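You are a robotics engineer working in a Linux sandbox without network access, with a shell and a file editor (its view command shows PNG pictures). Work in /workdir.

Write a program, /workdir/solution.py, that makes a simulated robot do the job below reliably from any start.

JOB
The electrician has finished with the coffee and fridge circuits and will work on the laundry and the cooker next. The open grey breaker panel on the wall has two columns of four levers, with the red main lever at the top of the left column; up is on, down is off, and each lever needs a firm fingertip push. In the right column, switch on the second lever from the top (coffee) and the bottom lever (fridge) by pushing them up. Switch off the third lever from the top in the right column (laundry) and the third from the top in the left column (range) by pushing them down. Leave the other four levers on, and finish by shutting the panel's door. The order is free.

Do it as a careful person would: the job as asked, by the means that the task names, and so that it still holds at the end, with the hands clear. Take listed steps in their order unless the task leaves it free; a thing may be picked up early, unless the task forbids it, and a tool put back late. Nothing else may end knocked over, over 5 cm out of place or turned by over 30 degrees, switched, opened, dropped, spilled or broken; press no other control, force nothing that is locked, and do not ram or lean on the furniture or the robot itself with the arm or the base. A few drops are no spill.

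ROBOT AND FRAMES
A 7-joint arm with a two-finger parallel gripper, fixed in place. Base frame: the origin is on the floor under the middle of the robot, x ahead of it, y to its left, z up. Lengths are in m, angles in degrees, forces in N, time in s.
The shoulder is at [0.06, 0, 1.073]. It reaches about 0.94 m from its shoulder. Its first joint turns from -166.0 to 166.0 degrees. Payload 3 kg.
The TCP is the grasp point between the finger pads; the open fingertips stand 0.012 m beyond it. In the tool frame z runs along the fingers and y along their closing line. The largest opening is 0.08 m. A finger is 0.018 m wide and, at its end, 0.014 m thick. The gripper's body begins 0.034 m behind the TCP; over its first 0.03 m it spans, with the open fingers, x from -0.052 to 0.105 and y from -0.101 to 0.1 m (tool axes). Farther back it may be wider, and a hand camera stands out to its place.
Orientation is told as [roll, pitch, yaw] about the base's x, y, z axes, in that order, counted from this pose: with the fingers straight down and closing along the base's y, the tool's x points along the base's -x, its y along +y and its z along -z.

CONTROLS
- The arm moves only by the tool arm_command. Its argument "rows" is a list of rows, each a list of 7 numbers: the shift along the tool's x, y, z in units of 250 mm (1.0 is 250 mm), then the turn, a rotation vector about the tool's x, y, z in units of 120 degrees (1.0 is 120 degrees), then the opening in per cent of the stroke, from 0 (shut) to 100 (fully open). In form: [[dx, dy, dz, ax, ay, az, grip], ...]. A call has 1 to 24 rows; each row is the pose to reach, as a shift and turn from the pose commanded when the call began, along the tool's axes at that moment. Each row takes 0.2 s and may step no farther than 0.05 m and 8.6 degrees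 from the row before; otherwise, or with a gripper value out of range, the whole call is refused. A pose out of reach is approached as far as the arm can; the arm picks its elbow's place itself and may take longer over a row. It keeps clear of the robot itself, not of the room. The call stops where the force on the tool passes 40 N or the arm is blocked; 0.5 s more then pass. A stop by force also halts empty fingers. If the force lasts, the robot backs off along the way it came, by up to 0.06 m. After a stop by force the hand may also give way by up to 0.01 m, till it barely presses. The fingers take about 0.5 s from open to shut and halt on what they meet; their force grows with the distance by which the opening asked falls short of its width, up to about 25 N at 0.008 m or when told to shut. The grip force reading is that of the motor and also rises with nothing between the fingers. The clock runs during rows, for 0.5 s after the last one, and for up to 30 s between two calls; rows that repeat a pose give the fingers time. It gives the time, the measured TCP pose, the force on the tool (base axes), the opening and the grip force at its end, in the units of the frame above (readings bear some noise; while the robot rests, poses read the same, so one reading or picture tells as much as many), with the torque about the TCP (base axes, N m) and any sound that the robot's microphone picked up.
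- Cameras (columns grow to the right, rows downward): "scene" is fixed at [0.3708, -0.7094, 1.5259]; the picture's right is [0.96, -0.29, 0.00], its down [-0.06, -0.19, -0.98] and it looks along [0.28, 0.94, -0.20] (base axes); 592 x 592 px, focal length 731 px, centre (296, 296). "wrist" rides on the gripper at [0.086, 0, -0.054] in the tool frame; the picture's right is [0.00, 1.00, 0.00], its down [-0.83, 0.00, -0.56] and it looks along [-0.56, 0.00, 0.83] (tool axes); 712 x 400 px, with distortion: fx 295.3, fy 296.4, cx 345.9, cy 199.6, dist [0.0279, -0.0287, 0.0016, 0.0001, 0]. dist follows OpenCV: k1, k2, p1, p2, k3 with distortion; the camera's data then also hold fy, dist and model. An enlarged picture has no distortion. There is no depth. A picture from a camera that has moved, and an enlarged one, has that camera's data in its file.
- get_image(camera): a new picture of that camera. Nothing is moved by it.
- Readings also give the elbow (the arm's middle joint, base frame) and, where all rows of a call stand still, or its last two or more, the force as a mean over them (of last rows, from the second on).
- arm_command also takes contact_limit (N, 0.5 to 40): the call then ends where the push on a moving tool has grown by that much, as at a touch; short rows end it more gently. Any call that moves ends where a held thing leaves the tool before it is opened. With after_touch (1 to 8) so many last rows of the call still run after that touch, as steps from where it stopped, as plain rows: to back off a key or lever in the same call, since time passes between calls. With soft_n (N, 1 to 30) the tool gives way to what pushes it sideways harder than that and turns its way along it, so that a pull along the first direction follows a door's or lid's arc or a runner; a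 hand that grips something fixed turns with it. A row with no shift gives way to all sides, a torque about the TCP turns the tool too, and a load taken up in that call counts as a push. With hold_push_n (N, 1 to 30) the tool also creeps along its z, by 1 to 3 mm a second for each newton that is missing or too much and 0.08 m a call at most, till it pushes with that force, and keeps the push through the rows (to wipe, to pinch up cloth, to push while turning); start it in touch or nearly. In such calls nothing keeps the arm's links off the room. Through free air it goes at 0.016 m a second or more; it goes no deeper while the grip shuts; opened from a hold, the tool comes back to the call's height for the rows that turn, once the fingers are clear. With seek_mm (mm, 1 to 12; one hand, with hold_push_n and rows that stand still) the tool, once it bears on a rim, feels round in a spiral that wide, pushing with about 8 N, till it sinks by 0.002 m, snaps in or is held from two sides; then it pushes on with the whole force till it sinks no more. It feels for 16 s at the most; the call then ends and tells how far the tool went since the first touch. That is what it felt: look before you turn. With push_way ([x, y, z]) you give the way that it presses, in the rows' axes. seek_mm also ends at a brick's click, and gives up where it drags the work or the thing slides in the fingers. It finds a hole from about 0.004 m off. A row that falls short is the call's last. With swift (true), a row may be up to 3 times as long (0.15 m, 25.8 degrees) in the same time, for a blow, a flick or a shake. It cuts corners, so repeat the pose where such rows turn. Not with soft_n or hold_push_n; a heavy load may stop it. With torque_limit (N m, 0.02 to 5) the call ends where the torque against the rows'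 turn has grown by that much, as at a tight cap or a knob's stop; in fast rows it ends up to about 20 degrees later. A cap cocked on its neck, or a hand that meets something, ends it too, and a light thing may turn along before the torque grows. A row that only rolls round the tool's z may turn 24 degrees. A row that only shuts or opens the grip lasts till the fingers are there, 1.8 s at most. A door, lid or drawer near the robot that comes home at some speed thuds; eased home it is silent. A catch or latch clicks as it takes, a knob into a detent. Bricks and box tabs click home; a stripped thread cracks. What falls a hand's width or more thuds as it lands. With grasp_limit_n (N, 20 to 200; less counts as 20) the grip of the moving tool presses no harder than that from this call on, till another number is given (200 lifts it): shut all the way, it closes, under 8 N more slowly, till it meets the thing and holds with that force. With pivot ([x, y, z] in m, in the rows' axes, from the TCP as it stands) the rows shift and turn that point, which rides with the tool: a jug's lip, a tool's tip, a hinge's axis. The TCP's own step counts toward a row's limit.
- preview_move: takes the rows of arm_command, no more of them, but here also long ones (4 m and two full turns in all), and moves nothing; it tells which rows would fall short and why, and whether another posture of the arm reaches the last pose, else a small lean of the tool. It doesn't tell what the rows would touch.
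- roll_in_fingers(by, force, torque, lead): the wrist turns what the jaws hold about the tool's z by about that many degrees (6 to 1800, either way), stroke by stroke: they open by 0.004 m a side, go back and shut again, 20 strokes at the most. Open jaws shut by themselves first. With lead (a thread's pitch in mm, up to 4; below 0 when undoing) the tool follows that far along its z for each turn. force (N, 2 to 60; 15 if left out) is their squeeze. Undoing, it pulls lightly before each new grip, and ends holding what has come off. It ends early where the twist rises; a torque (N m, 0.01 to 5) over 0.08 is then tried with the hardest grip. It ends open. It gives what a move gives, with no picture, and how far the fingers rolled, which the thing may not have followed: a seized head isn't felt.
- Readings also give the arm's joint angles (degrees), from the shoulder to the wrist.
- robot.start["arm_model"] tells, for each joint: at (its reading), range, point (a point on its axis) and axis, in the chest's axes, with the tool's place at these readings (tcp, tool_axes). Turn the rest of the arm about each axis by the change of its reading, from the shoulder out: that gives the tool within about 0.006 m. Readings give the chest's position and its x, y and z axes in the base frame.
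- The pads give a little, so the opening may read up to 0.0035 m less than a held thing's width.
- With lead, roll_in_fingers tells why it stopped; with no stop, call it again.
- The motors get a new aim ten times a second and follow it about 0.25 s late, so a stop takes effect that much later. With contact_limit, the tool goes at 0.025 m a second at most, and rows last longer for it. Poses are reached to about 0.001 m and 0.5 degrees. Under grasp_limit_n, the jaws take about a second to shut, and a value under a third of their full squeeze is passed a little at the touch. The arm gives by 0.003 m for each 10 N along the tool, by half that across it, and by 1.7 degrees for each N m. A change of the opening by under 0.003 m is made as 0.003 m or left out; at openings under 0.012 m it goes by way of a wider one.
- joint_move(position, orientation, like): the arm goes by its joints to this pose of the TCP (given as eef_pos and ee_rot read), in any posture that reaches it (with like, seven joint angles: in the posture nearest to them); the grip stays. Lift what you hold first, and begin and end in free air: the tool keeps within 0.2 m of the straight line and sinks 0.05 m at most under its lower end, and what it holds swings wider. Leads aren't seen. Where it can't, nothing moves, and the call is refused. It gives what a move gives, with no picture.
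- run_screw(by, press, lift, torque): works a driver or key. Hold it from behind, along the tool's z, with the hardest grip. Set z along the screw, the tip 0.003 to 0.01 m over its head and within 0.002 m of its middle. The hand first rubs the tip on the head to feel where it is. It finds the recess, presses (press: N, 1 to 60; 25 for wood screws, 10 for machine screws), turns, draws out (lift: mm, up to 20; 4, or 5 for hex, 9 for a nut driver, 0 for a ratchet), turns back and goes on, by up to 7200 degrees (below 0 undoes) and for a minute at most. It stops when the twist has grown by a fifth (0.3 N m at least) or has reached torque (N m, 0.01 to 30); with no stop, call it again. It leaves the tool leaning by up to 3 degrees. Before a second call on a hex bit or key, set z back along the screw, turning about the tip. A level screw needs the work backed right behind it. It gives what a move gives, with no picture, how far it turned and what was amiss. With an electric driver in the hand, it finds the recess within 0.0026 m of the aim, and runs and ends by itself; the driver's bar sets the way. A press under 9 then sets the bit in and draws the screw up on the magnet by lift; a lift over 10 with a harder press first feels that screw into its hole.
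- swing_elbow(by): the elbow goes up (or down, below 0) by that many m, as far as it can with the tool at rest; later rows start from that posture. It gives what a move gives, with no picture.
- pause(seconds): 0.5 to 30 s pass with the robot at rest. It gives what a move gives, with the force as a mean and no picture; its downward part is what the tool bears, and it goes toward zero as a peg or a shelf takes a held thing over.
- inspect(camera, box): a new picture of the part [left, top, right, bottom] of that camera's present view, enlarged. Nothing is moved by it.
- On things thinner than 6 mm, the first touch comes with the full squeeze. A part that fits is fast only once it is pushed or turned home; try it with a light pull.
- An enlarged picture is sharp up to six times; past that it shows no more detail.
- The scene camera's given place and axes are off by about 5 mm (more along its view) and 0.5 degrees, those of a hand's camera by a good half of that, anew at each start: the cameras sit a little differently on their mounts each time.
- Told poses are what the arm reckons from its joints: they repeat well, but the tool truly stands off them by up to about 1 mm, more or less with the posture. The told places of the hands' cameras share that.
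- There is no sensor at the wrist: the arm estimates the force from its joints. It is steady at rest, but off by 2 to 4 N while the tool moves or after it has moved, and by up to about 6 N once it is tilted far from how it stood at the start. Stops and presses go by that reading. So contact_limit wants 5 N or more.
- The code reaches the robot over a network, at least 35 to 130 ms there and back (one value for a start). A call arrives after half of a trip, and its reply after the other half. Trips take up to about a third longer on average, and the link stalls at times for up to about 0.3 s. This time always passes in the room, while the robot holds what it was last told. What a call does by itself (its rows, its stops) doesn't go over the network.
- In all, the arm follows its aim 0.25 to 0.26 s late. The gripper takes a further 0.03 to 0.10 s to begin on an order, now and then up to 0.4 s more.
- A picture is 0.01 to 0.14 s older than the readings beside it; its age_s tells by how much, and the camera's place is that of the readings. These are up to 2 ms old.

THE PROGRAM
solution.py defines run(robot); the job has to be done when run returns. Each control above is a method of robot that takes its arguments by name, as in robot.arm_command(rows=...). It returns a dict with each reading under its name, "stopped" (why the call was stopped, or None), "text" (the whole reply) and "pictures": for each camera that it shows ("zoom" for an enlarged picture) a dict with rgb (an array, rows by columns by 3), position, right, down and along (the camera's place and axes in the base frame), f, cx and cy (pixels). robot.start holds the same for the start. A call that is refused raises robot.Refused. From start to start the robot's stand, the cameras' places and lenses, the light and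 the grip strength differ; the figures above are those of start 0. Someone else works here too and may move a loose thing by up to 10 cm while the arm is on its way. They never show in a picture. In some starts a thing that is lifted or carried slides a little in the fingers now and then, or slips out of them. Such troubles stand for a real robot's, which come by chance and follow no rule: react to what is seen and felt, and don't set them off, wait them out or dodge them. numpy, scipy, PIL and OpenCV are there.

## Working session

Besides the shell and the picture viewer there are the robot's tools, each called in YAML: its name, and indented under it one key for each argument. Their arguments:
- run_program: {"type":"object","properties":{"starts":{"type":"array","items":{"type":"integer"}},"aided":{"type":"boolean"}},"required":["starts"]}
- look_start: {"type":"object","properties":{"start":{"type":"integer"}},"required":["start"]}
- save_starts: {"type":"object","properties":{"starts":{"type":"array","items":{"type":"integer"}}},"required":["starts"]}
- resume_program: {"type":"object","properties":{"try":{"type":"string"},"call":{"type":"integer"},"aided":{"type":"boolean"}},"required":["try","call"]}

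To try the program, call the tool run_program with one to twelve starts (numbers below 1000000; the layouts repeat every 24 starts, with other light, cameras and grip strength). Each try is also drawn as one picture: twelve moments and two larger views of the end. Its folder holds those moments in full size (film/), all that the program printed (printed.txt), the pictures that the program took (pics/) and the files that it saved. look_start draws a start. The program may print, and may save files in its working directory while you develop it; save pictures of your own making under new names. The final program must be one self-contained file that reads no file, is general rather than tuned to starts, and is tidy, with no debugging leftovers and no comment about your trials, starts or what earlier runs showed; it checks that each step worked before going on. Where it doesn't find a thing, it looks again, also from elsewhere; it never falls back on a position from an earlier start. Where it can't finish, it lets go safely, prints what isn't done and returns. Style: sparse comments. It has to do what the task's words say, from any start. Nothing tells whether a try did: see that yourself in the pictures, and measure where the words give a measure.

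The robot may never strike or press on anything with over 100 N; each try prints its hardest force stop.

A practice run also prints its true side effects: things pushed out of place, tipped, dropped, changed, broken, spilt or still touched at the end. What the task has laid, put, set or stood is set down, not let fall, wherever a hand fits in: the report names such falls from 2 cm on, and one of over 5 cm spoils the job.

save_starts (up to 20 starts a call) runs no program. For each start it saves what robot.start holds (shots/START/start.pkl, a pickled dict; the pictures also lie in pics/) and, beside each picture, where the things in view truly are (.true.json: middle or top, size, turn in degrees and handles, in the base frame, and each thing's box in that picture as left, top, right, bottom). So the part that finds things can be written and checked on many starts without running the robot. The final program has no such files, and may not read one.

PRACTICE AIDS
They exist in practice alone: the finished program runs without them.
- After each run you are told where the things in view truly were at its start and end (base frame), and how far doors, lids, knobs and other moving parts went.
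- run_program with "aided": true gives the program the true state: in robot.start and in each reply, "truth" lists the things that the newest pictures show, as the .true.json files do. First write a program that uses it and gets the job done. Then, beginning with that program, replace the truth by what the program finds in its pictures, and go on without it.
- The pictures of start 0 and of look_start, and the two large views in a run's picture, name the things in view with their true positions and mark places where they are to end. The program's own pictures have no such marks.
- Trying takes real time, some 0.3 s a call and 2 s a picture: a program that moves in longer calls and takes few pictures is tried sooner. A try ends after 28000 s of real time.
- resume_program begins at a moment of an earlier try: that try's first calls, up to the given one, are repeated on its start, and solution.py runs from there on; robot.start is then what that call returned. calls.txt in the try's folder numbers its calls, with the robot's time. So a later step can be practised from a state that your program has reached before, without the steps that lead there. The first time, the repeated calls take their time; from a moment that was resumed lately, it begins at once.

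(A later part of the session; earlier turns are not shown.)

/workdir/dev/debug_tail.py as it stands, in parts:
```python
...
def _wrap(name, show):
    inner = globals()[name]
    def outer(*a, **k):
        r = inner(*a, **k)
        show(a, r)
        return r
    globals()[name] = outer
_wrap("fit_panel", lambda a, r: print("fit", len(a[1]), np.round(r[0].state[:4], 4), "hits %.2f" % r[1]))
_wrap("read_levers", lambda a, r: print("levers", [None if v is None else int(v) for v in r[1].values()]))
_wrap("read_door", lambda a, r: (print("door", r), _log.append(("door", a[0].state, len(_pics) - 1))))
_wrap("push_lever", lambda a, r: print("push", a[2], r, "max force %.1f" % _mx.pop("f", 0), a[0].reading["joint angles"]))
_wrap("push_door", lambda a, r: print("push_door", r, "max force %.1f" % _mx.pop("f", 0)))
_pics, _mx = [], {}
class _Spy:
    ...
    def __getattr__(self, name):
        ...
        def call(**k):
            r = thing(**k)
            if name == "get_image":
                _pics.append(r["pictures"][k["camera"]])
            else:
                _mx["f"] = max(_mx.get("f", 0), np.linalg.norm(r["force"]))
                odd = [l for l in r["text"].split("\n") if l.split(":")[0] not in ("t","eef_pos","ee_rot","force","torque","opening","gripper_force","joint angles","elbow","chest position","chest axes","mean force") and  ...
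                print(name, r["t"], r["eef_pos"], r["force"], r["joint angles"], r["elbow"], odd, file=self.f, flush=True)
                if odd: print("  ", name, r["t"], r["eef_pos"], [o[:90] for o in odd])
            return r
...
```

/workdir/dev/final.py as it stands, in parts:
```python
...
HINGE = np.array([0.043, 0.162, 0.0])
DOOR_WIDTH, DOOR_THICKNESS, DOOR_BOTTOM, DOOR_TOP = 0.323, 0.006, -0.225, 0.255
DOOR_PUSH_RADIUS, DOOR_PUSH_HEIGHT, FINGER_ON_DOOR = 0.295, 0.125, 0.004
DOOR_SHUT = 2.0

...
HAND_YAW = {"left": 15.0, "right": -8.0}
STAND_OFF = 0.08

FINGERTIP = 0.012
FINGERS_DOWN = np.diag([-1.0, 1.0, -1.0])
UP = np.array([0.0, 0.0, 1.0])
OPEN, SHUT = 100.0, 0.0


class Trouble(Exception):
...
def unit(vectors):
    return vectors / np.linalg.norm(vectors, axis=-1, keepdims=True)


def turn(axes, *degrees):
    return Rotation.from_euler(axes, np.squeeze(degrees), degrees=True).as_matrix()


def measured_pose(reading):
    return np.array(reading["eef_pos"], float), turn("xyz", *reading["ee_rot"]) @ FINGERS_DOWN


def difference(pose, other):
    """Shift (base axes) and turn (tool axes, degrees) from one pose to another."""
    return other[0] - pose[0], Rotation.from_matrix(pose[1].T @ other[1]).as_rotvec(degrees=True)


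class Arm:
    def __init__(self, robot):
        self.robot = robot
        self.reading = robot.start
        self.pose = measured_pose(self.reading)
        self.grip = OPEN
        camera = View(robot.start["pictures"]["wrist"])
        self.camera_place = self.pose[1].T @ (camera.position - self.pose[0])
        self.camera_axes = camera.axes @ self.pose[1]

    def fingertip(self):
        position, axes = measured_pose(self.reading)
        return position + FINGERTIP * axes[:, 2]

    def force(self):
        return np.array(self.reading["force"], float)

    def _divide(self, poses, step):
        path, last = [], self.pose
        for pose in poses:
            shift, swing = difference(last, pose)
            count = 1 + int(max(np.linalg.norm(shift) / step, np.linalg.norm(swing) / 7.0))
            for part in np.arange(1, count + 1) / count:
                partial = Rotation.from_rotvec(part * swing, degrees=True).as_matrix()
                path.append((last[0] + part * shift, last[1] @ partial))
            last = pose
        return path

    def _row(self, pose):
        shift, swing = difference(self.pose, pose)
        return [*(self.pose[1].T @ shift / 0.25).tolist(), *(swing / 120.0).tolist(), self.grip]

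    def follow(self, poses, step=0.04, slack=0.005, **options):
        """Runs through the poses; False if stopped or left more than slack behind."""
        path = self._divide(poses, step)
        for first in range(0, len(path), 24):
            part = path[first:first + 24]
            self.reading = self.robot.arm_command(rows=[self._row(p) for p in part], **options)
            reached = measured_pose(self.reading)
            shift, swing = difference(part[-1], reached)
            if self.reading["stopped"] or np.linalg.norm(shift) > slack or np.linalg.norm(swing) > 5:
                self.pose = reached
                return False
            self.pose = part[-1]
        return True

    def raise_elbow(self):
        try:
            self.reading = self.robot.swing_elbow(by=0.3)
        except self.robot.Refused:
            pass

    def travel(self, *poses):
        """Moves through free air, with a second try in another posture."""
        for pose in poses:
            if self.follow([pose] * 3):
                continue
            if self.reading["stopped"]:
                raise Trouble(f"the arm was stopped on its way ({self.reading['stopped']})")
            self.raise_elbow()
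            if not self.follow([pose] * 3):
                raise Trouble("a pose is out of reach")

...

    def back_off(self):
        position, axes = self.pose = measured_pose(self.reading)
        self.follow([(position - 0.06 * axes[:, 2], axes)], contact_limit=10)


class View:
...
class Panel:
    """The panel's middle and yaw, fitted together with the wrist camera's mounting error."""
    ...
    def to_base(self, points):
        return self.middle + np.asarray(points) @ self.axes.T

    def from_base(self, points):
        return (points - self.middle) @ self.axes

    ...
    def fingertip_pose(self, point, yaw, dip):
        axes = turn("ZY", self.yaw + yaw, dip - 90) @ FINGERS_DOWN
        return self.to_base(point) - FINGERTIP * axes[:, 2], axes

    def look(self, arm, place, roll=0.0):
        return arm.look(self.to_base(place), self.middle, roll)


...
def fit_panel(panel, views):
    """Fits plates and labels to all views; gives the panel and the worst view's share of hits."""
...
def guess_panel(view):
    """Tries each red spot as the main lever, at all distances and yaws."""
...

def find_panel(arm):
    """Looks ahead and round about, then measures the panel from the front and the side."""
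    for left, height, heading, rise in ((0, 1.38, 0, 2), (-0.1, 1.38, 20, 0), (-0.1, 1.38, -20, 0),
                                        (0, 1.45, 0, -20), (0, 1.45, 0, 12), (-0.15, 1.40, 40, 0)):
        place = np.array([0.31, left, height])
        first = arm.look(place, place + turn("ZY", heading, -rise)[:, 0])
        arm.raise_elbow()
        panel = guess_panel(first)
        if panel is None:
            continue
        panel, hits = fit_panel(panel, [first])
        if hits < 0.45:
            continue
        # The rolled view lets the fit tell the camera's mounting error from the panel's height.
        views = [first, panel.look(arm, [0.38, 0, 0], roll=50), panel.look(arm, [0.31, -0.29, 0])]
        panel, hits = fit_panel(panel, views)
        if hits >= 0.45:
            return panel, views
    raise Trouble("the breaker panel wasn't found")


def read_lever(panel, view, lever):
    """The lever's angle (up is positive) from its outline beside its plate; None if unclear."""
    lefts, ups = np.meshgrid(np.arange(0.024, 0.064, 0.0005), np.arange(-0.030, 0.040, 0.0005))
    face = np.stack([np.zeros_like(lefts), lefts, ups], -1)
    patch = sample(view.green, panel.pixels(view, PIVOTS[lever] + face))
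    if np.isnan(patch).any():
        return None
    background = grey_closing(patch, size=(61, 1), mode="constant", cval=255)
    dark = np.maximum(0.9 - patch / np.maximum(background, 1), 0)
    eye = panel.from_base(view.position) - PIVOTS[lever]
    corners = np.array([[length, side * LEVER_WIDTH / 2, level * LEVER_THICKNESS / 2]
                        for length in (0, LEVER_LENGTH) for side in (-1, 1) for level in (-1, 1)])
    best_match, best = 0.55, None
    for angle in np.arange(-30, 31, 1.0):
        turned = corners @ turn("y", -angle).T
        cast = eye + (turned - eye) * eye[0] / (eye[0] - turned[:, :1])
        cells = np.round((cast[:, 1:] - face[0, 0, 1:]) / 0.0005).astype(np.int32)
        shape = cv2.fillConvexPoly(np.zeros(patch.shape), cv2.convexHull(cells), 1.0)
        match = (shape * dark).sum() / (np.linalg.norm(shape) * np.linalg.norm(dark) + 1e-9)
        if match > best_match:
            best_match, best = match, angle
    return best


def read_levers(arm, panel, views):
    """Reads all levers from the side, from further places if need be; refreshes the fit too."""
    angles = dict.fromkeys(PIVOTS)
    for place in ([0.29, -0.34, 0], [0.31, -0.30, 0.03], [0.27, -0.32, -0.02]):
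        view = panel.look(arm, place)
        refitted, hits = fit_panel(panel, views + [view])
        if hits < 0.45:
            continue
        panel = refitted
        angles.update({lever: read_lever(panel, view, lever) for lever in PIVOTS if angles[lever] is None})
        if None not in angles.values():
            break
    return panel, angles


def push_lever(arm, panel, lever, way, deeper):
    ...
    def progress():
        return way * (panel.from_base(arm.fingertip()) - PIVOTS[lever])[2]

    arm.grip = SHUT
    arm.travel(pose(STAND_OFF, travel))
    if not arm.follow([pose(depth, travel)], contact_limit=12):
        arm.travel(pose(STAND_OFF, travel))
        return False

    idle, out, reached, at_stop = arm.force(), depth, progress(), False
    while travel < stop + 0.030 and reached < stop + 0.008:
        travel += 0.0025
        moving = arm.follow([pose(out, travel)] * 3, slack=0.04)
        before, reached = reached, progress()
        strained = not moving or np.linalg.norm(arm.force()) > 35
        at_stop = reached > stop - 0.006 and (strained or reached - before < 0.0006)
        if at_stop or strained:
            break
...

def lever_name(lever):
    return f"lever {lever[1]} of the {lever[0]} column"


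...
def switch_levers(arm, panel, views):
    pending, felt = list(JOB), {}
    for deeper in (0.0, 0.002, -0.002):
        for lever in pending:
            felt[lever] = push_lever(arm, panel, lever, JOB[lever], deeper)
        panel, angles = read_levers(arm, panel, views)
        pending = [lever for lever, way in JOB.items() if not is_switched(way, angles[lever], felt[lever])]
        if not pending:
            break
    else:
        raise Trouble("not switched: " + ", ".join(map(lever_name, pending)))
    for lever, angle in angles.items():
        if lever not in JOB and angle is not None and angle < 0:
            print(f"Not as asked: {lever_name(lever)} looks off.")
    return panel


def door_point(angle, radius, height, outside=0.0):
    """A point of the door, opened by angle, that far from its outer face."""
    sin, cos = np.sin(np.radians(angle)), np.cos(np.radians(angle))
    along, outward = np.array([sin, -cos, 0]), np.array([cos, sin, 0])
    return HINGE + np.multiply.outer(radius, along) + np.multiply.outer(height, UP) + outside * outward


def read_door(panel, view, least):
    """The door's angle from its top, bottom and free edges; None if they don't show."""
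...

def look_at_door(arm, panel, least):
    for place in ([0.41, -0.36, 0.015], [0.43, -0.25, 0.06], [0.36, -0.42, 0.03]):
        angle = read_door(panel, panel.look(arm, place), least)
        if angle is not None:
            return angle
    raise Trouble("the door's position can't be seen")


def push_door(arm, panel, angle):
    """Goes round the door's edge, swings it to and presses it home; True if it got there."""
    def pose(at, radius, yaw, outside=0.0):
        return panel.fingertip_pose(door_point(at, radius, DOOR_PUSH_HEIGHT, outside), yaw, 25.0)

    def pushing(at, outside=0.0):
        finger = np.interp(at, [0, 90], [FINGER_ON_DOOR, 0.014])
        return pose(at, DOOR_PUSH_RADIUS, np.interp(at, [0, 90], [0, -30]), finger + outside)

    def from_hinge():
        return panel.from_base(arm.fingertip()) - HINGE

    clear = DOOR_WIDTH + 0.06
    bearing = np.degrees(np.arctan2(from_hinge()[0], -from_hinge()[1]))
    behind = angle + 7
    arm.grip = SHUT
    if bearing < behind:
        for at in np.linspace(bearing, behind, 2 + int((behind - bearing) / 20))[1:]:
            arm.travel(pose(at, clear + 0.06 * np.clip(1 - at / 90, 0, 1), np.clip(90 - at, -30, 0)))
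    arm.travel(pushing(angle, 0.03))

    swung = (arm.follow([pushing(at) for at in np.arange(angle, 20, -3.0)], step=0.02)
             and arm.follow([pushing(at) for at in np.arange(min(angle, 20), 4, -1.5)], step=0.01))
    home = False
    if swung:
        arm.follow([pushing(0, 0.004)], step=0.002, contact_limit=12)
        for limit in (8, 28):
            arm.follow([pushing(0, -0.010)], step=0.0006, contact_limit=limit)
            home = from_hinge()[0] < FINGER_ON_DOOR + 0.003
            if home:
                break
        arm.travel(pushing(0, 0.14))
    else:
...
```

```bash
cd /workdir && cat > dev/exp_tail.py <<'E'

def run(robot):
    arm = Arm(robot)
    arm.grip = SHUT
    SH = np.array([0.06, 0, 0])
    def arc(a, b, least):
        (r0, r1), (b0, b1) = zip(*[(np.hypot(*(p[0]-SH)[:2]), np.arctan2(p[0][1], p[0][0]-0.06)) for p in (a, b)])
        _, swing = difference(a, b)
        out = []
        for part in (0.0, 0.25, 0.5, 0.75, 1.0):
            r = max(r0 + part*(r1-r0), least); be = b0 + part*(b1-b0)
            out.append((SH + [r*np.cos(be), r*np.sin(be), a[0][2] + part*(b[0][2]-a[0][2])], a[1] @ Rotation.from_rotvec(part*swing, degrees=True).as_matrix()))
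        return out + [b]
    for stand in ([0.53, 0.3], [0.6, 0.15], [0.65,0.35], [0.78, 0.0], [0.78, 0.1], [0.78, 0.25]):
        panel = Panel([*stand, 1.335, 0, 0,0,0,0,0,0])
        def hand(at, yaw, dip, outside=0.0, beyond=0.0):
            a = np.radians(at + yaw - 90)
            hook, lean = max(a, 0), min(a, 0)
            t = 0.014*np.cos(lean) - 0.004*np.sin(lean)
            r = DOOR_WIDTH - 0.028*np.cos(hook) + t*np.sin(hook)
            o = 0.028*np.sin(hook) + t*np.cos(hook)
            return panel.fingertip_pose(door_point(at, r + beyond, DOOR_PUSH_HEIGHT, o + outside), yaw, dip)
        for yaw, dip in ((-30, 25), (-15,25), (0, 25), (0, 10), (15, 25), (15, 10)):
            poses = [hand(95, yaw, dip, beyond=0.09), hand(120, yaw, dip, beyond=0.09), hand(120, yaw, dip, 0.03, beyond=0.07), hand(120, yaw, dip, 0.03)] + [hand(a, yaw*min(a/90,1), np.interp(a,[30,90],[25,dip])) for a in range(120, -1, -15)]
            res = []
            for pre in ([], arc(arm.pose, poses[0], 0.34)[:-1]):
                try:
                    r = robot.preview_move(rows=[arm._row(p) for p in pre + poses])
                    res.append(r["text"][:130])
                except robot.Refused as e:
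                    res.append("refused " + str(e))
            print(stand, yaw, dip, res)
    print(r)
E
cat dev/final.py dev/exp_tail.py > solution.py
```

```text
(no output)
```

resume_program:
  try: "006_start14"
  call: 97

```text
start 14: the program ran to its end; ended at 134 s after 72 calls; force stops 0; side effects: none; picture: runs/011_start14/film.png
truly, at the start (base frame, m): coffee breaker middle [0.515, 0.225, 1.378], turned to -25.0 degrees (shut -25.0, open 25.0); fridge breaker middle [0.515, 0.225, 1.178], turned to -25.0 degrees (shut -25.0, open 25.0); laundry breaker middle [0.515, 0.225, 1.292], turned to 25.0 degrees (shut -25.0, open 25.0); range breaker middle [0.515, 0.375, 1.292], turned to 25.0 degrees (shut -25.0, open 25.0); breaker panel door middle [0.344, 0.542, 1.35], turned to 120.0 degrees (shut 0.0, open 120.0); lights breaker middle [0.515, 0.225, 1.492], turned to 25.0 degrees (shut -25.0, open 25.0); main breaker middle [0.515, 0.375, 1.492], turned to 25.0 degrees (shut -25.0, open 25.0); counter breaker middle [0.515, 0.375, 1.392], turned to 25.0 degrees (shut -25.0, open 25.0); pantry breaker middle [0.515, 0.375, 1.192], turned to 25.0 degrees (shut -25.0, open 25.0)
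truly, at the end (base frame, m): coffee breaker middle [0.515, 0.225, 1.392], turned to 25.0 degrees (shut -25.0, open 25.0); fridge breaker middle [0.515, 0.225, 1.192], turned to 25.0 degrees (shut -25.0, open 25.0); laundry breaker middle [0.515, 0.225, 1.278], turned to -25.0 degrees (shut -25.0, open 25.0); range breaker middle [0.515, 0.375, 1.278], turned to -25.0 degrees (shut -25.0, open 25.0); breaker panel door middle [0.344, 0.542, 1.35], turned to 120.0 degrees (shut 0.0, open 120.0); lights breaker middle [0.515, 0.225, 1.492], turned to 25.0 degrees (shut -25.0, open 25.0); counter breaker middle [0.515, 0.375, 1.392], turned to 25.0 degrees (shut -25.0, open 25.0); main breaker middle [0.515, 0.375, 1.492], turned to 25.0 degrees (shut -25.0, open 25.0); pantry breaker middle [0.515, 0.375, 1.192], turned to 25.0 degrees (shut -25.0, open 25.0)
truly, parts that move: coffee breaker turns from -25 (shut) to 25 (open) degrees: -25 at the start, -25 to 25 on the way, 25 at the end; fridge breaker turns from -25 (shut) to 25 (open) degrees: -25 at the start, -25 to 25 on the way, 25 at the end; laundry breaker turns from -25 (shut) to 25 (open) degrees: 25 at the start, -25 to 25 on the way, -25 at the end; range breaker turns from -25 (shut) to 25 (open) degrees: 25 at the start, -25 to 25 on the way, -25 at the end; breaker panel door turns from 0 (shut) to 120 (open) degrees: 120 at the start, 120 to 120 on the way, 120 at the end; lights breaker turns from -25 (shut) to 25 (open) degrees: 25 at the start, 25 to 25 on the way, 25 at the end; main breaker turns from -25 (shut) to 25 (open) degrees: 25 at the start, 25 to 25 on the way, 25 at the end; counter breaker turns from -25 (shut) to 25 (open) degrees: 25 at the start, 25 to 25 on the way, 25 at the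 end
tched; short by 0.041 m and 0.0 degrees; another posture of the arm reaches t', 'would fall short: row 7, 8, 9 (row 7: the arm is stretched; short by 0.044 m and 0.0 degrees; another posture of the arm reaches t']
[0.65, 0.35] 15 10 ['would fall short: row 3, 6, 7, 8, 9, 10, 11, 12, 13 (row 3: the arm is stretched; short by 0.032 m and 0.0 degrees; another postur', 'would fall short: row 8 (row 8: the arm is stretched; short by 0.035 m and 0.0 degrees; another posture of the arm reaches the las']
[0.78, 0.0] -30 25 ['every row is in reach', 'every row is in reach']
[0.78, 0.0] -15 25 ['every row is in reach', 'every row is in reach']
[0.78, 0.0] 0 25 ['every row is in reach', 'every row is in reach']
[0.78, 0.0] 0 10 ['every row is in reach', 'every row is in reach']
[0.78, 0.0] 15 25 ['every row is in reach', 'every row is in reach']
[0.78, 0.0] 15 10 ['every row is in reach', 'every row is in reach']
[0.78, 0.1] -30 25 ['every row is in reach', 'every row is in reach']
[0.78, 0.1] -15 25 ['every row is in reach', 'every row is in reach']
[0.78, 0.1] 0 25 ['every row is in reach', 'every row is in reach']
[0.78, 0.1] 0 10 ['every row is in reach', 'every row is in reach']
[0.78, 0.1] 15 25 ['every row is in reach', 'every row is in reach']
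[0.78, 0.1] 15 10 ['every row is in reach', 'every row is in reach']
[0.78, 0.25] -30 25 ['would fall short: row 2, 3, 4, 5, 6, 9, 10 (row 2: the arm is stretched; short by 0.103 m and 0.0 degrees; another posture of the ', 'would fall short: row 7, 8, 9, 10, 11 (row 7: the arm is stretched; short by 0.106 m and 0.0 degrees; another posture of the arm r']
[0.78, 0.25] -15 25 ['would fall short: row 2, 3, 4, 5 (row 2: the arm is stretched; short by 0.052 m and 0.0 degrees; another posture of the arm reache', 'would fall short: row 7, 8, 9, 10 (row 7: the arm is stretched; short by 0.053 m and 0.0 degrees; another posture of the arm reach']
[0.78, 0.25] 0 25 ['would fall short: row 2, 3, 4 (row 2: the arm is stretched; short by 0.003 m and 0.0 degrees; another posture of the arm reaches t', 'would fall short: row 7, 8, 9 (row 7: the arm is stretched; short by 0.003 m and 0.0 degrees; another posture of the arm reaches t']
[0.78, 0.25] 0 10 ['every row is in reach', 'every row is in reach']
[0.78, 0.25] 15 25 ['every row is in reach', 'every row is in reach']
[0.78, 0.25] 15 10 ['every row is in reach', 'every row is in reach']
{'stopped': None, 'text': 'every row is in reach', 'every row is in reach': '', 'pictures': {}}
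```

```bash
cd /workdir && head -n 19 runs/011_start14/printed.txt | sed 's/would fall short: //g; s/another posture[^'"'"'"]*//g' | cut -c1-260
```

```text
[0.53, 0.3] -30 25 ["row 1, 2, 3, 4, 5, 6 (row 1: the arm would meet the robot's body; short by 0.206 m and 31.0 degrees; another pos", 'row 5, 6, 7, 8, 9, 10, 11 (row 5: the arm is stretched; short by 0.011 m and 1.0 degrees; ']
[0.53, 0.3] -15 25 ["row 1, 2, 3, 4, 5, 6 (row 1: the arm would meet the robot's body; short by 0.178 m and 22.0 degrees; another pos", 'row 7, 8, 9, 10, 11 (row 7: the arm is stretched; short by 0.124 m and 0.0 degrees; ']
[0.53, 0.3] 0 25 ["row 1, 2, 3, 4, 5, 6, 7, 8 (row 1: the arm would meet the robot's body; short by 0.103 m and 10.0 degrees; anoth", 'row 7, 8, 9 (row 7: the arm is stretched; short by 0.06 m and 0.0 degrees; ']
[0.53, 0.3] 0 10 ["row 1, 2, 3 (row 1: the arm would meet the robot's body; short by 0.154 m and 16.0 degrees; ", "row 5, 6, 7, 8, 9, 10, 11, 12 (row 5: the arm would meet the robot's body; short by 0.067 m and 5.0 degrees; ano"]
[0.53, 0.3] 15 25 ["row 1, 2, 3, 4, 5, 6, 7, 8 (row 1: the arm would meet the robot's body; short by 0.073 m and 5.0 degrees; anothe", "row 5, 8 (row 5: the arm would meet the robot's body; short by 0.066 m and 3.0 degrees; "]
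[0.53, 0.3] 15 10 ["row 1 (row 1: the arm would meet the robot's body; short by 0.11 m and 9.0 degrees; ", "row 5, 6, 7, 8, 9 (row 5: the arm would meet the robot's body; short by 0.03 m and 2.0 degrees; "]
[0.6, 0.15] -30 25 ["row 1, 3 (row 1: the arm would meet the robot's body; short by 0.085 m and 18.0 degrees; ", "row 5, 6, 7, 8, 9, 10, 11, 12, 13 (row 5: the arm would meet the robot's body; short by 0.047 m and 9.0 degrees;"]
[0.6, 0.15] -15 25 ["row 1 (row 1: the arm would meet the robot's body; short by 0.058 m and 10.0 degrees; ", "row 5, 6, 7, 8, 9, 10, 11, 12 (row 5: the arm would meet the robot's body; short by 0.02 m and 3.0 degrees; anot"]
[0.6, 0.15] 0 25 ["row 1 (row 1: the arm would meet the robot's body; short by 0.022 m and 3.0 degrees; ", "row 7, 8, 9, 10, 11 (row 7: the arm would meet the robot's body; short by 0.156 m and 0.0 degrees; another postu"]
[0.6, 0.15] 0 10 ["row 1 (row 1: the arm would meet the robot's body; short by 0.032 m and 5.0 degrees; ", 'every row is in reach']
[0.6, 0.15] 15 25 ["row 2, 3, 4, 5 (row 2: the arm would meet the robot's body; short by 0.11 m and 0.0 degrees; ", "row 7, 8, 9, 10 (row 7: the arm would meet the robot's body; short by 0.11 m and 0.0 degrees; "]
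[0.6, 0.15] 15 10 ['every row is in reach', 'every row is in reach']
[0.65, 0.35] -30 25 ["row 1, 2, 3, 4, 5, 6, 7, 8, 9, 10, 11, 12, 13 (row 1: the arm would meet the robot's body; short by 0.15 m and 2", 'row 5, 6, 7, 8, 9, 10, 11, 12 (row 5: the arm is stretched; short by 0.03 m and 3.0 degrees; ']
[0.65, 0.35] -15 25 ["row 1, 2, 3, 4, 5, 6, 8, 9, 10, 11, 12, 13 (row 1: the arm would meet the robot's body; short by 0.121 m and 15.", 'row 7, 8, 9, 10, 11 (row 7: the arm is stretched; short by 0.151 m and 0.0 degrees; ']
[0.65, 0.35] 0 25 ['row 2, 3, 4, 5, 6 (row 2: the arm is stretched; short by 0.094 m and 0.0 degrees; ', 'row 7, 8, 9, 10, 11 (row 7: the arm is stretched; short by 0.095 m and 0.0 degrees; ']
[0.65, 0.35] 0 10 ["row 2, 3, 4, 5 (row 2: the arm would meet the robot's body; short by 0.168 m and 0.0 degrees; ", 'row 7, 8, 9, 10 (row 7: the arm is stretched; short by 0.051 m and 0.0 degrees; ']
[0.65, 0.35] 15 25 ['row 2, 3, 4 (row 2: the arm is stretched; short by 0.041 m and 0.0 degrees; ', 'row 7, 8, 9 (row 7: the arm is stretched; short by 0.044 m and 0.0 degrees; ']
[0.65, 0.35] 15 10 ['row 3, 6, 7, 8, 9, 10, 11, 12, 13 (row 3: the arm is stretched; short by 0.032 m and 0.0 degrees; another postur', 'row 8 (row 8: the arm is stretched; short by 0.035 m and 0.0 degrees; ']
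[0.78, 0.0] -30 25 ['every row is in reach', 'every row is in reach']
```

```bash
cd /workdir && python3 - <<'E'
import json,numpy as np
for n in (14,25):
    t=json.load(open(f'shots/{n}/pics/000_scene.true.json'))['things']
    for th in t:
        if 'door' in th['name']:
            print(th)
            p=np.array(th['pivot']); h=np.array(th['handles'][0])
            a=np.radians(120); along=np.array([-np.sin(a),-np.cos(a),0]); out=np.array([-np.cos(a),np.sin(a),0])
            print('handle r',(h-p)@along,'out',(h-p)@out,'z',h[2])
    print([th['name'] for th in t])
E
python3 - <<'E'
from PIL import Image
import glob
fs=sorted(glob.glob('/workdir/runs/006_start14/pics/*wrist*.png'))
print(fs)
W=Image.new('RGB',(712*2,400*3))
for i,f in enumerate(fs[-6:]): W.paste(Image.open(f).rotate(180),(712*(i%2),400*(i//2)))
W.save('/workdir/dev/w14.png')
E
```

```text
{'name': 'breaker panel door', 'centre': [0.344, 0.542, 1.35], 'handles': [[0.259, 0.631, 1.35]], 'moves': 'turns', 'axis': [0.0, 0.0, -1.0], 'pivot': [0.487, 0.462, 1.35], 'now': 120.0, 'shut_open': [0.0, 120.0], 'box': [42, 142, 144, 592]}
handle r 0.281953792062852 out 0.03235829323957019 z 1.35
['coffee breaker', 'fridge breaker', 'laundry breaker', 'range breaker', 'breaker panel door', 'lights breaker', 'main breaker', 'counter breaker', 'pantry breaker']
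{'name': 'breaker panel door', 'centre': [0.594, 0.342, 1.35], 'handles': [[0.509, 0.431, 1.35]], 'moves': 'turns', 'axis': [0.0, 0.0, -1.0], 'pivot': [0.737, 0.262, 1.35], 'now': 120.0, 'shut_open': [0.0, 120.0], 'box': [112, 175, 169, 592]}
handle r 0.281953792062852 out 0.03235829323957019 z 1.35
['coffee breaker', 'fridge breaker', 'laundry breaker', 'range breaker', 'breaker panel door', 'lights breaker']
['/workdir/runs/006_start14/pics/000_wrist.png', '/workdir/runs/006_start14/pics/002_wrist.png', '/workdir/runs/006_start14/pics/006_wrist.png', '/workdir/runs/006_start14/pics/010_wrist.png', '/workdir/runs/006_start14/pics/012_wrist.png', '/workdir/runs/006_start14/pics/119_wrist.png', '/workdir/runs/006_start14/pics/121_wrist.png']
```

View /workdir/dev/w14.png

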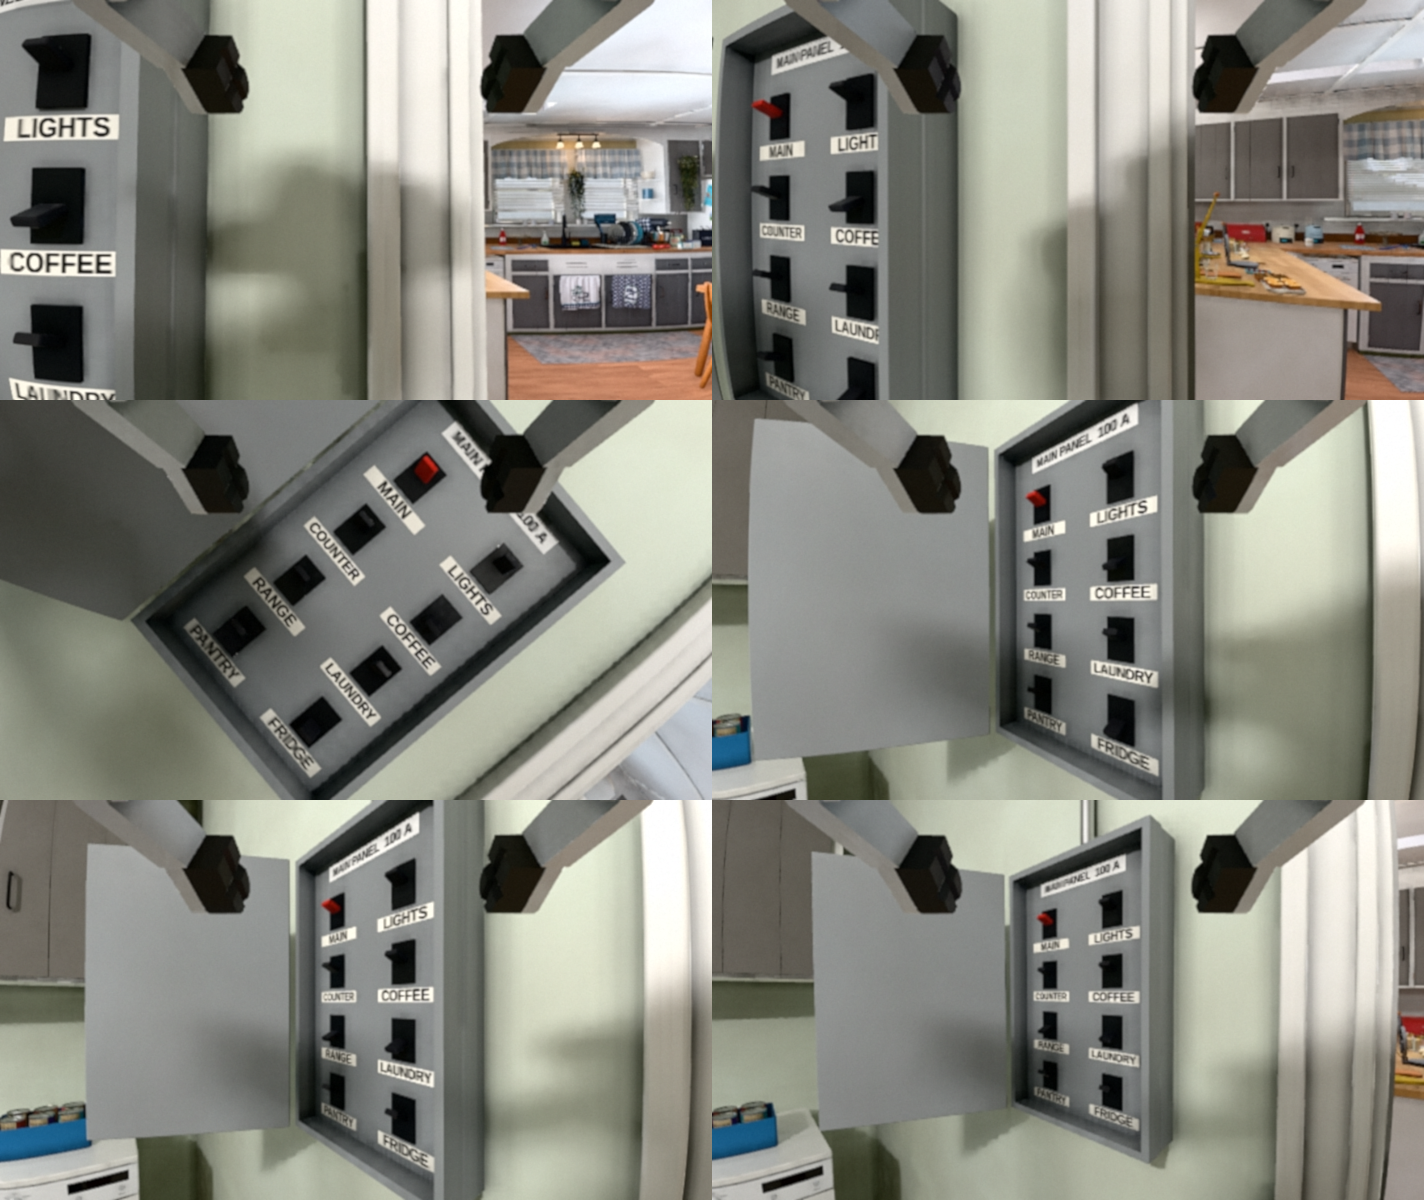

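```bash
cd /workdir && cat > dev/exp_tail.py <<'E'

import re
def run(robot):
    arm = Arm(robot)
    arm.grip = SHUT
    arm.raise_elbow()
    print(arm.reading["joint angles"], arm.reading["elbow"])
    SH = np.array([0.06, 0, 0])
    def arc(a, b, least):
        (r0, r1), (b0, b1) = zip(*[(np.hypot(*(p[0]-SH)[:2]), np.arctan2(p[0][1], p[0][0]-0.06)) for p in (a, b)])
        _, swing = difference(a, b)
        out = []
        for part in (0.0, 0.33, 0.67):
            r = max(r0 + part*(r1-r0), least); be = b0 + part*(b1-b0)
            out.append((SH + [r*np.cos(be), r*np.sin(be), a[0][2] + part*(b[0][2]-a[0][2])], a[1] @ Rotation.from_rotvec(part*swing, degrees=True).as_matrix()))
        return out
    for stand in ([0.53, 0.3],):
        panel = Panel([*stand, 1.335, 0, 0,0,0,0,0,0])
        def hand(at, yaw, dip, height, back=0.0, aside=0.0):
            a = np.radians(at + yaw - 90)
            hook, lean = max(a, 0), min(a, 0)
            t = 0.014*np.cos(lean) - 0.004*np.sin(lean)
            r = DOOR_WIDTH - 0.028*np.cos(hook) + t*np.sin(hook)
            o = 0.028*np.sin(hook) + t*np.cos(hook)
            y = np.radians(yaw)
            off = back*np.array([np.cos(y), -np.sin(y), 0]) + aside*np.array([np.sin(y), np.cos(y), 0])
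            return panel.fingertip_pose(door_point(at, r, height, o) + off, yaw, dip)
        for height in (0.11, -0.10, -0.17):
          for yaw in (-15, 0, 10, 20):
            for dip in (25, 10, -5):
              h = lambda at, **k: hand(at, np.interp(at, [20, 60], [0, yaw]), np.interp(at,[30,90],[25,dip]), height, **k)
              poses = [h(120, back=0.078, aside=-0.135), h(120, back=0.078, aside=0.015), h(120, aside=0.015)] + [h(a) for a in range(120, -1, -15)]
              res = []
              for pre in ([], arc(arm.pose, poses[0], 0.36)):
                r = robot.preview_move(rows=[arm._row(p) for p in pre + poses])
                t = r.get("would fall short")
                if t:
                    rows = [int(x) - len(pre) for x in re.findall(r"\d+", t.split("(")[0])]
                    res.append(f"{rows[0]}..{rows[-1]} {'body' if 'body' in t else 'stretch' if 'stretch' in t else t[t.index('('):][:50]} {re.search(r'by ([0-9.]+)', t).group(1)}")
                else:
                    res.append("OK")
              print(height, yaw, dip, res)
E
cat dev/final.py dev/exp_tail.py > solution.py
```

```text
(no output)
```

resume_program:
  try: "006_start14"
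  call: 97

```text
start 14: the program ran to its end; ended at 137 s after 73 calls; force stops 0; side effects: none; picture: runs/012_start14/film.png
truly, at the start (base frame, m): coffee breaker middle [0.515, 0.225, 1.378], turned to -25.0 degrees (shut -25.0, open 25.0); fridge breaker middle [0.515, 0.225, 1.178], turned to -25.0 degrees (shut -25.0, open 25.0); laundry breaker middle [0.515, 0.225, 1.292], turned to 25.0 degrees (shut -25.0, open 25.0); range breaker middle [0.515, 0.375, 1.292], turned to 25.0 degrees (shut -25.0, open 25.0); breaker panel door middle [0.344, 0.542, 1.35], turned to 120.0 degrees (shut 0.0, open 120.0); lights breaker middle [0.515, 0.225, 1.492], turned to 25.0 degrees (shut -25.0, open 25.0); main breaker middle [0.515, 0.375, 1.492], turned to 25.0 degrees (shut -25.0, open 25.0); counter breaker middle [0.515, 0.375, 1.392], turned to 25.0 degrees (shut -25.0, open 25.0); pantry breaker middle [0.515, 0.375, 1.192], turned to 25.0 degrees (shut -25.0, open 25.0)
truly, at the end (base frame, m): coffee breaker middle [0.515, 0.225, 1.392], turned to 25.0 degrees (shut -25.0, open 25.0); fridge breaker middle [0.515, 0.225, 1.192], turned to 25.0 degrees (shut -25.0, open 25.0); laundry breaker middle [0.515, 0.225, 1.278], turned to -25.0 degrees (shut -25.0, open 25.0); range breaker middle [0.515, 0.375, 1.278], turned to -25.0 degrees (shut -25.0, open 25.0); breaker panel door middle [0.344, 0.542, 1.35], turned to 120.0 degrees (shut 0.0, open 120.0); lights breaker middle [0.515, 0.225, 1.492], turned to 25.0 degrees (shut -25.0, open 25.0); counter breaker middle [0.515, 0.375, 1.392], turned to 25.0 degrees (shut -25.0, open 25.0); main breaker middle [0.515, 0.375, 1.492], turned to 25.0 degrees (shut -25.0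, open 25.0); pantry breaker middle [0.515, 0.375, 1.192], turned to 25.0 degrees (shut -25.0, open 25.0)
truly, parts that move: coffee breaker turns from -25 (shut) to 25 (open) degrees: -25 at the start, -25 to 25 on the way, 25 at the end; fridge breaker turns from -25 (shut) to 25 (open) degrees: -25 at the start, -25 to 25 on the way, 25 at the end; laundry breaker turns from -25 (shut) to 25 (open) degrees: 25 at the start, -25 to 25 on the way, -25 at the end; range breaker turns from -25 (shut) to 25 (open) degrees: 25 at the start, -25 to 25 on the way, -25 at the end; breaker panel door turns from 0 (shut) to 120 (open) degrees: 120 at the start, 120 to 120 on the way, 120 at the end; lights breaker turns from -25 (shut) to 25 (open) degrees: 25 at the start, 25 to 25 on the way, 25 at the end; main breaker turns from -25 (shut) to 25 (open) degrees: 25 at the start, 25 to 25 on the way, 25 at the end; counter breaker turns from -25 (shut) to 25 (open) degrees: 25 at the start, 25 to 25 on the way, 25 at the end
[-2.4, -71.5, -10.4, 142.1, 36.1, 76.8, -56.2] [-0.214, -0.003, 1.25]
0.11 -15 25 ['1..7 body 0.125', '2..4 stretch 0.092']
0.11 -15 10 ['1..7 body 0.083', '2..3 stretch 0.05']
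0.11 -15 -5 ['1..2 body 0.144', '2..2 (row 5: joint 5 at its end (1 is at the shoulder); 0.009']
0.11 0 25 ['1..7 body 0.057', '2..2 stretch 0.011']
0.11 0 10 ['2..3 body 0.147', 'OK']
0.11 0 -5 ['2..2 body 0.054', 'OK']
0.11 10 25 ['1..6 body 0.017', 'OK']
0.11 10 10 ['2..2 body 0.023', 'OK']
0.11 10 -5 ['2..2 body 0.011', 'OK']
0.11 20 25 ['OK', 'OK']
0.11 20 10 ['OK', 'OK']
0.11 20 -5 ['OK', 'OK']
-0.1 -15 25 ['2..2 body 0.122', 'OK']
-0.1 -15 10 ['1..1 body 0.143', 'OK']
-0.1 -15 -5 ['1..9 body 0.161', '6..9 (row 9: joint 1, 7 at its end (1 is at the shoulde 0.014']
-0.1 0 25 ['2..2 body 0.046', 'OK']
-0.1 0 10 ['1..1 body 0.07', 'OK']
-0.1 0 -5 ['1..6 body 0.105', '2..6 body 0.111']
-0.1 10 25 ['2..2 body 0.007', 'OK']
-0.1 10 10 ['2..2 body 0.016', 'OK']
-0.1 10 -5 ['1..8 body 0.066', '1..6 body 0.021']
-0.1 20 25 ['OK', 'OK']
-0.1 20 10 ['OK', 'OK']
-0.1 20 -5 ['1..6 body 0.038', '2..5 (row 5: joint 1, 7 at its end (1 is at the shoulde 0.103']
-0.17 -15 25 ['1..2 body 0.01', '1..2 body 0.01']
-0.17 -15 10 ['1..8 body 0.151', '1..8 body 0.036']
-0.17 -15 -5 ['1..8 body 0.174', '1..8 body 0.092']
-0.17 0 25 ['2..2 body 0.062', 'OK']
-0.17 0 10 ['1..3 body 0.085', '2..3 body 0.109']
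-0.17 0 -5 ['1..7 body 0.123', '1..7 body 0.095']
-0.17 10 25 ['OK', 'OK']
-0.17 10 10 ['1..2 body 0.036', '2..2 body 0.036']
-0.17 10 -5 ['1..7 body 0.104', '1..7 (row 4: joint 1, 7 at its end (1 is at the shoulde 0.065']
-0.17 20 25 ['OK', 'OK']
-0.17 20 10 ['2..6 body 0.118', '2..6 body 0.118']
-0.17 20 -5 ['1..8 body 0.092', '1..7 (row 4: joint 1, 7 at its end (1 is at the shoulde 0.029']
```

```bash
cd /workdir && cp dev/final.py dev/final_v2.py && python3 - <<'E'
s=open('dev/final.py').read()
def sub(old,new):
    global s
    assert s.count(old)==1,(s.count(old),old)
    s=s.replace(old,new)
def between(start,end,new):
    global s
    i=s.index(start); j=s.index(end,i)
    s=s[:i]+new+s[j:]

sub('''DOOR_PUSH_RADIUS, DOOR_PUSH_HEIGHT, FINGER_ON_DOOR = 0.295, 0.125, 0.004
''','''DOOR_PUSH_HEIGHT, DOOR_OVERLAP = 0.115, 0.021
''')
sub('''STAND_OFF = 0.08

FINGERTIP = 0.012
''','''STAND_OFF = 0.08
SIDE_PLACES = ([0.29, -0.34, 0], [0.31, -0.30, 0.03], [0.27, -0.32, -0.02])

SHOULDER = np.array([0.06, 0.0, 0.0])
DETOUR_RADIUS = 0.36
FINGERTIP, FINGER_SIDE, FINGER_CORNER = 0.012, 0.014, 0.004
''')
between('def difference(pose, other):','class Arm:','''def difference(pose, other):
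    """Shift (base axes) and turn (tool axes, degrees) from one pose to another."""
    return other[0] - pose[0], Rotation.from_matrix(pose[1].T @ other[1]).as_rotvec(degrees=True)


def turned_by(axes, swing):
    return axes @ Rotation.from_rotvec(swing, degrees=True).as_matrix()


def round_shoulder(point):
    """A base point as distance from the first joint's axis, bearing and height."""
    x, y, z = point - SHOULDER
    return np.array([np.hypot(x, y), np.degrees(np.arctan2(y, x)), z])


def from_shoulder(radius, bearing, height):
    return SHOULDER + turn("z", bearing) @ [radius, 0, height]


''')
sub('''        self.grip = OPEN
        camera = View''','''        self.grip = OPEN
        self.heard_click = False
        camera = View''')
sub('''            for part in np.arange(1, count + 1) / count:
                partial = Rotation.from_rotvec(part * swing, degrees=True).as_matrix()
                path.append((last[0] + part * shift, last[1] @ partial))
''','''            for part in np.arange(1, count + 1) / count:
                path.append((last[0] + part * shift, turned_by(last[1], part * swing)))
''')
sub('''            reached = measured_pose(self.reading)
            shift, swing = difference(part[-1], reached)
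''','''            self.heard_click |= "click" in self.reading["text"]
            reached = measured_pose(self.reading)
            shift, swing = difference(part[-1], reached)
''')
between('    def travel(self, *poses):','    def back_off(self):','''    def _detour(self, goal):
        here, there = round_shoulder(self.pose[0]), round_shoulder(goal[0])
        swing = difference(self.pose, goal)[1]
        detour = []
        for part in (0.0, 0.33, 0.67):
            radius, bearing, height = here + part * (there - here)
            position = from_shoulder(max(radius, DETOUR_RADIUS), bearing, height)
            detour.append((position, turned_by(self.pose[1], part * swing)))
        return detour

    def route(self, poses):
        """A way to the first pose, straight or round the shoulder, that leaves all in reach."""
        for detour in ([], self._detour(poses[0])):
            preview = self.robot.preview_move(rows=[self._row(p) for p in detour + poses])
            if "fall short" not in preview["text"]:
                return detour + poses[:1]
        return None

    def reach(self, pose, *onward):
        """Moves through free air, unless the pose or those onward are out of reach."""
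        for attempt in range(2):
            if attempt:
                self.raise_elbow()
            route = self.route([pose, *onward])
            if route is None:
                continue
            if self.follow(route + [pose] * 2):
                return True
            if self.reading["stopped"]:
                raise Trouble(f"the arm was stopped on its way ({self.reading['stopped']})")
        return False

    def travel(self, pose):
        if not self.reach(pose):
            raise Trouble("a pose is out of reach")

    def look(self, place, target, roll=0.0):
        """A wrist picture from a place, the camera hanging under the hand; None if out of reach."""
        along = unit(target - place)
        right = unit(np.cross(UP, along))
        axes = turn("z", roll) @ np.array([right, np.cross(along, right), along])
        tool = axes.T @ self.camera_axes
        self.grip = OPEN
        if not self.reach((place - tool @ self.camera_place, tool)):
            return None
        return View(self.robot.get_image(camera="wrist")["pictures"]["wrist"])

''')
sub('''    def look(self, arm, place, roll=0.0):
        return arm.look(self.to_base(place), self.middle, roll)
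''','''    def views(self, arm, places, roll=0.0):
        """Yields a picture of the panel from each place that is in reach."""
        for place in places:
            view = arm.look(self.to_base(place), self.middle, roll)
            if view is not None:
                yield view
''')
between('def find_panel(arm):','def read_lever(','''def find_panel(arm):
    """Looks ahead and round about, then measures the panel from the front and the side."""
    for bearing, height, rise in ((0, 1.38, 2), (40, 1.35, 0), (20, 1.35, 0), (-30, 1.38, 0),
                                  (65, 1.38, 0), (10, 1.45, -20), (10, 1.45, 12)):
        place = from_shoulder(0.25, bearing, height)
        first = arm.look(place, place + turn("ZY", bearing, -rise)[:, 0])
        panel = first and guess_panel(first)
        if panel is None:
            continue
        panel, hits = fit_panel(panel, [first])
        if hits < 0.45:
            continue
        arm.raise_elbow()
        # The rolled view lets the fit tell the camera's mounting error from the panel's height.
        rolled = next(panel.views(arm, ([0.38, 0, 0], [0.33, 0, 0], [0.35, -0.1, 0]), roll=50), None)
        side = next(panel.views(arm, ([0.31, -0.29, 0], *SIDE_PLACES)), None)
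        views = [view for view in (first, rolled, side) if view is not None]
        panel, hits = fit_panel(panel, views)
        if len(views) > 1 and hits >= 0.45:
            return panel, views
    raise Trouble("the breaker panel wasn't found")


''')
sub('''    for place in ([0.29, -0.34, 0], [0.31, -0.30, 0.03], [0.27, -0.32, -0.02]):
        view = panel.look(arm, place)
''','''    for view in panel.views(arm, SIDE_PLACES):
''')
between('    idle, out, reached, at_stop =','def lever_name','''    idle, out, reached = arm.force(), depth, progress()
    stalls, at_stop = 0, False
    while travel < stop + 0.030 and reached < stop + 0.008:
        travel += 0.0025
        moving = arm.follow([pose(out, travel)] * 3, slack=0.04)
        before, reached = reached, progress()
        stalls = stalls + 1 if reached - before < 0.0006 else 0
        firm = stalls > 1 or stalls > 0 and np.linalg.norm(arm.force()) > 27
        at_stop = reached > stop - 0.006 and (firm or not moving)
        if at_stop or not moving:
            break
        # The lever's end swings out from the wall; giving way to it keeps the force low.
        out = np.clip(out + 0.00015 * (arm.force() - idle) @ outward, depth, depth + 0.005)
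    arm.follow([pose(out, reached - 0.005)] * 2, step=0.006)
    arm.travel(pose(STAND_OFF, reached - 0.005))
    return at_stop


''')
sub('for deeper in (0.0, 0.002, -0.002):','for deeper in (0.0, -0.002, 0.002):')
between('def look_at_door(','def run(robot):','''def look_at_door(arm, panel, least):
    for view in panel.views(arm, (SIDE_PLACES[0], [0.41, -0.36, 0.015], [0.45, -0.05, 0.04])):
        angle = read_door(panel, view, least)
        if angle is not None:
            return angle
    raise Trouble("the door's position can't be seen")


class DoorPush:
    """The hand's poses for shutting the door, given its yaw and dip while the door is wide open."""

    def __init__(self, panel, yaw, dip):
        self.panel, self.yaw, self.dip = panel, yaw, dip

    def pose(self, angle, gap=0.0, back=0.0, left=0.0):
        """The fingers on the door's face, or round its edge while it is open past their line."""
        yaw = np.interp(angle, [20, 60], [0, self.yaw])
        dip = np.interp(angle, [30, 90], [25, self.dip])
        past = np.radians(angle + yaw - 90)
        hook, lean = max(past, 0), min(past, 0)
        apart = gap + FINGER_SIDE * np.cos(lean) - FINGER_CORNER * np.sin(lean)
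        radius = DOOR_WIDTH - DOOR_OVERLAP * np.cos(hook) + apart * np.sin(hook)
        outside = DOOR_OVERLAP * np.sin(hook) + apart * np.cos(hook)
        point = door_point(angle, radius, DOOR_PUSH_HEIGHT, outside)
        return self.panel.fingertip_pose(point + turn("z", -yaw) @ [back, left, 0], yaw, dip)

    def entry(self, angle):
        return [self.pose(angle, 0.02, back=0.075, left=-0.15), self.pose(angle, 0.02, back=0.075),
                self.pose(angle, 0.02)]

    def sweep(self, start, end, step):
        return [self.pose(angle) for angle in np.arange(start, end, -step)]


def approach_door(arm, panel, angle):
    """Goes to the door's edge with the first bearing of the hand that reaches the whole swing."""
    edge = panel.to_base(door_point(angle, DOOR_WIDTH, 0.0))
    easiest = round_shoulder(edge)[1] - 60
    arm.grip = SHUT
    arm.raise_elbow()
    for yaw in sorted((-30, -15, 0, 10, 20, 30), key=lambda yaw: abs(yaw - easiest)):
        for dip in (25, 10):
            push = DoorPush(panel, yaw, dip)
            if arm.reach(*push.entry(angle), *push.sweep(angle, 0, 12), push.pose(0)):
                return push
    raise Trouble("the door is out of reach")


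def push_door(arm, panel, angle):
    """Swings the door to; True if its catch clicked or it was pressed home."""
    push = approach_door(arm, panel, angle)
    arm.heard_click = False
    swung = (arm.follow(push.entry(angle)[1:], step=0.02)
             and arm.follow(push.sweep(angle, 20, 3), step=0.02)
             and arm.follow(push.sweep(min(angle, 20), 4, 1.5), step=0.01))
    if not swung:
        arm.back_off()
        return False
    arm.follow([push.pose(0, 0.003)] * 3, step=0.002, contact_limit=12)
    home = arm.heard_click
    for limit in (8, 28):
        if home:
            break
        arm.follow([push.pose(0, -0.010)], step=0.0006, contact_limit=limit)
        home = arm.heard_click or panel.from_base(arm.fingertip())[0] < HINGE[0] + FINGER_CORNER + 0.003
    arm.travel(push.pose(0, 0.12))
    return home


def shut_door(arm, panel):
    angle = look_at_door(arm, panel, least=45)
    for _ in range(3):
        home = push_door(arm, panel, angle)
        angle = look_at_door(arm, panel, least=0)
        if home and angle <= DOOR_SHUT:
            return
    raise Trouble(f"the door isn't home; it looks open by {angle:.0f} degrees")


''')
open('dev/final.py','w').write(s)

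t=open('dev/debug_tail.py').read()
t=t.replace('''            if name == "get_image":''','''            if name == "preview_move":
                print(name, r["text"], file=self.f, flush=True)
                if "fall short" in r["text"]: print("   preview", r["text"][18:120])
            elif name == "get_image":''')
t=t.replace('''if odd: print(''','''odd = [o for o in odd if not o.startswith("stops so far") and name != "swing_elbow"]
                if odd: print(''')
t=t.replace('''_pics, _mx''','''_wrap("approach_door", lambda a, r: print("approach", r.yaw, r.dip))
_pics, _mx''',1)
t=t.replace(''', a[0].reading["joint angles"]))''','))')
t=t.replace('''np.round(r[0].state[:4], 4)''','''"%.4f %.4f %.4f %.2f" % tuple(r[0].state[:4])''')
open('dev/debug_tail.py','w').write(t)
E
cat dev/final.py dev/debug_tail.py > solution.py; python3 -m pyflakes dev/final.py; python3 -c "import solution"
```

```text
python3.13: No module named pyflakes
```

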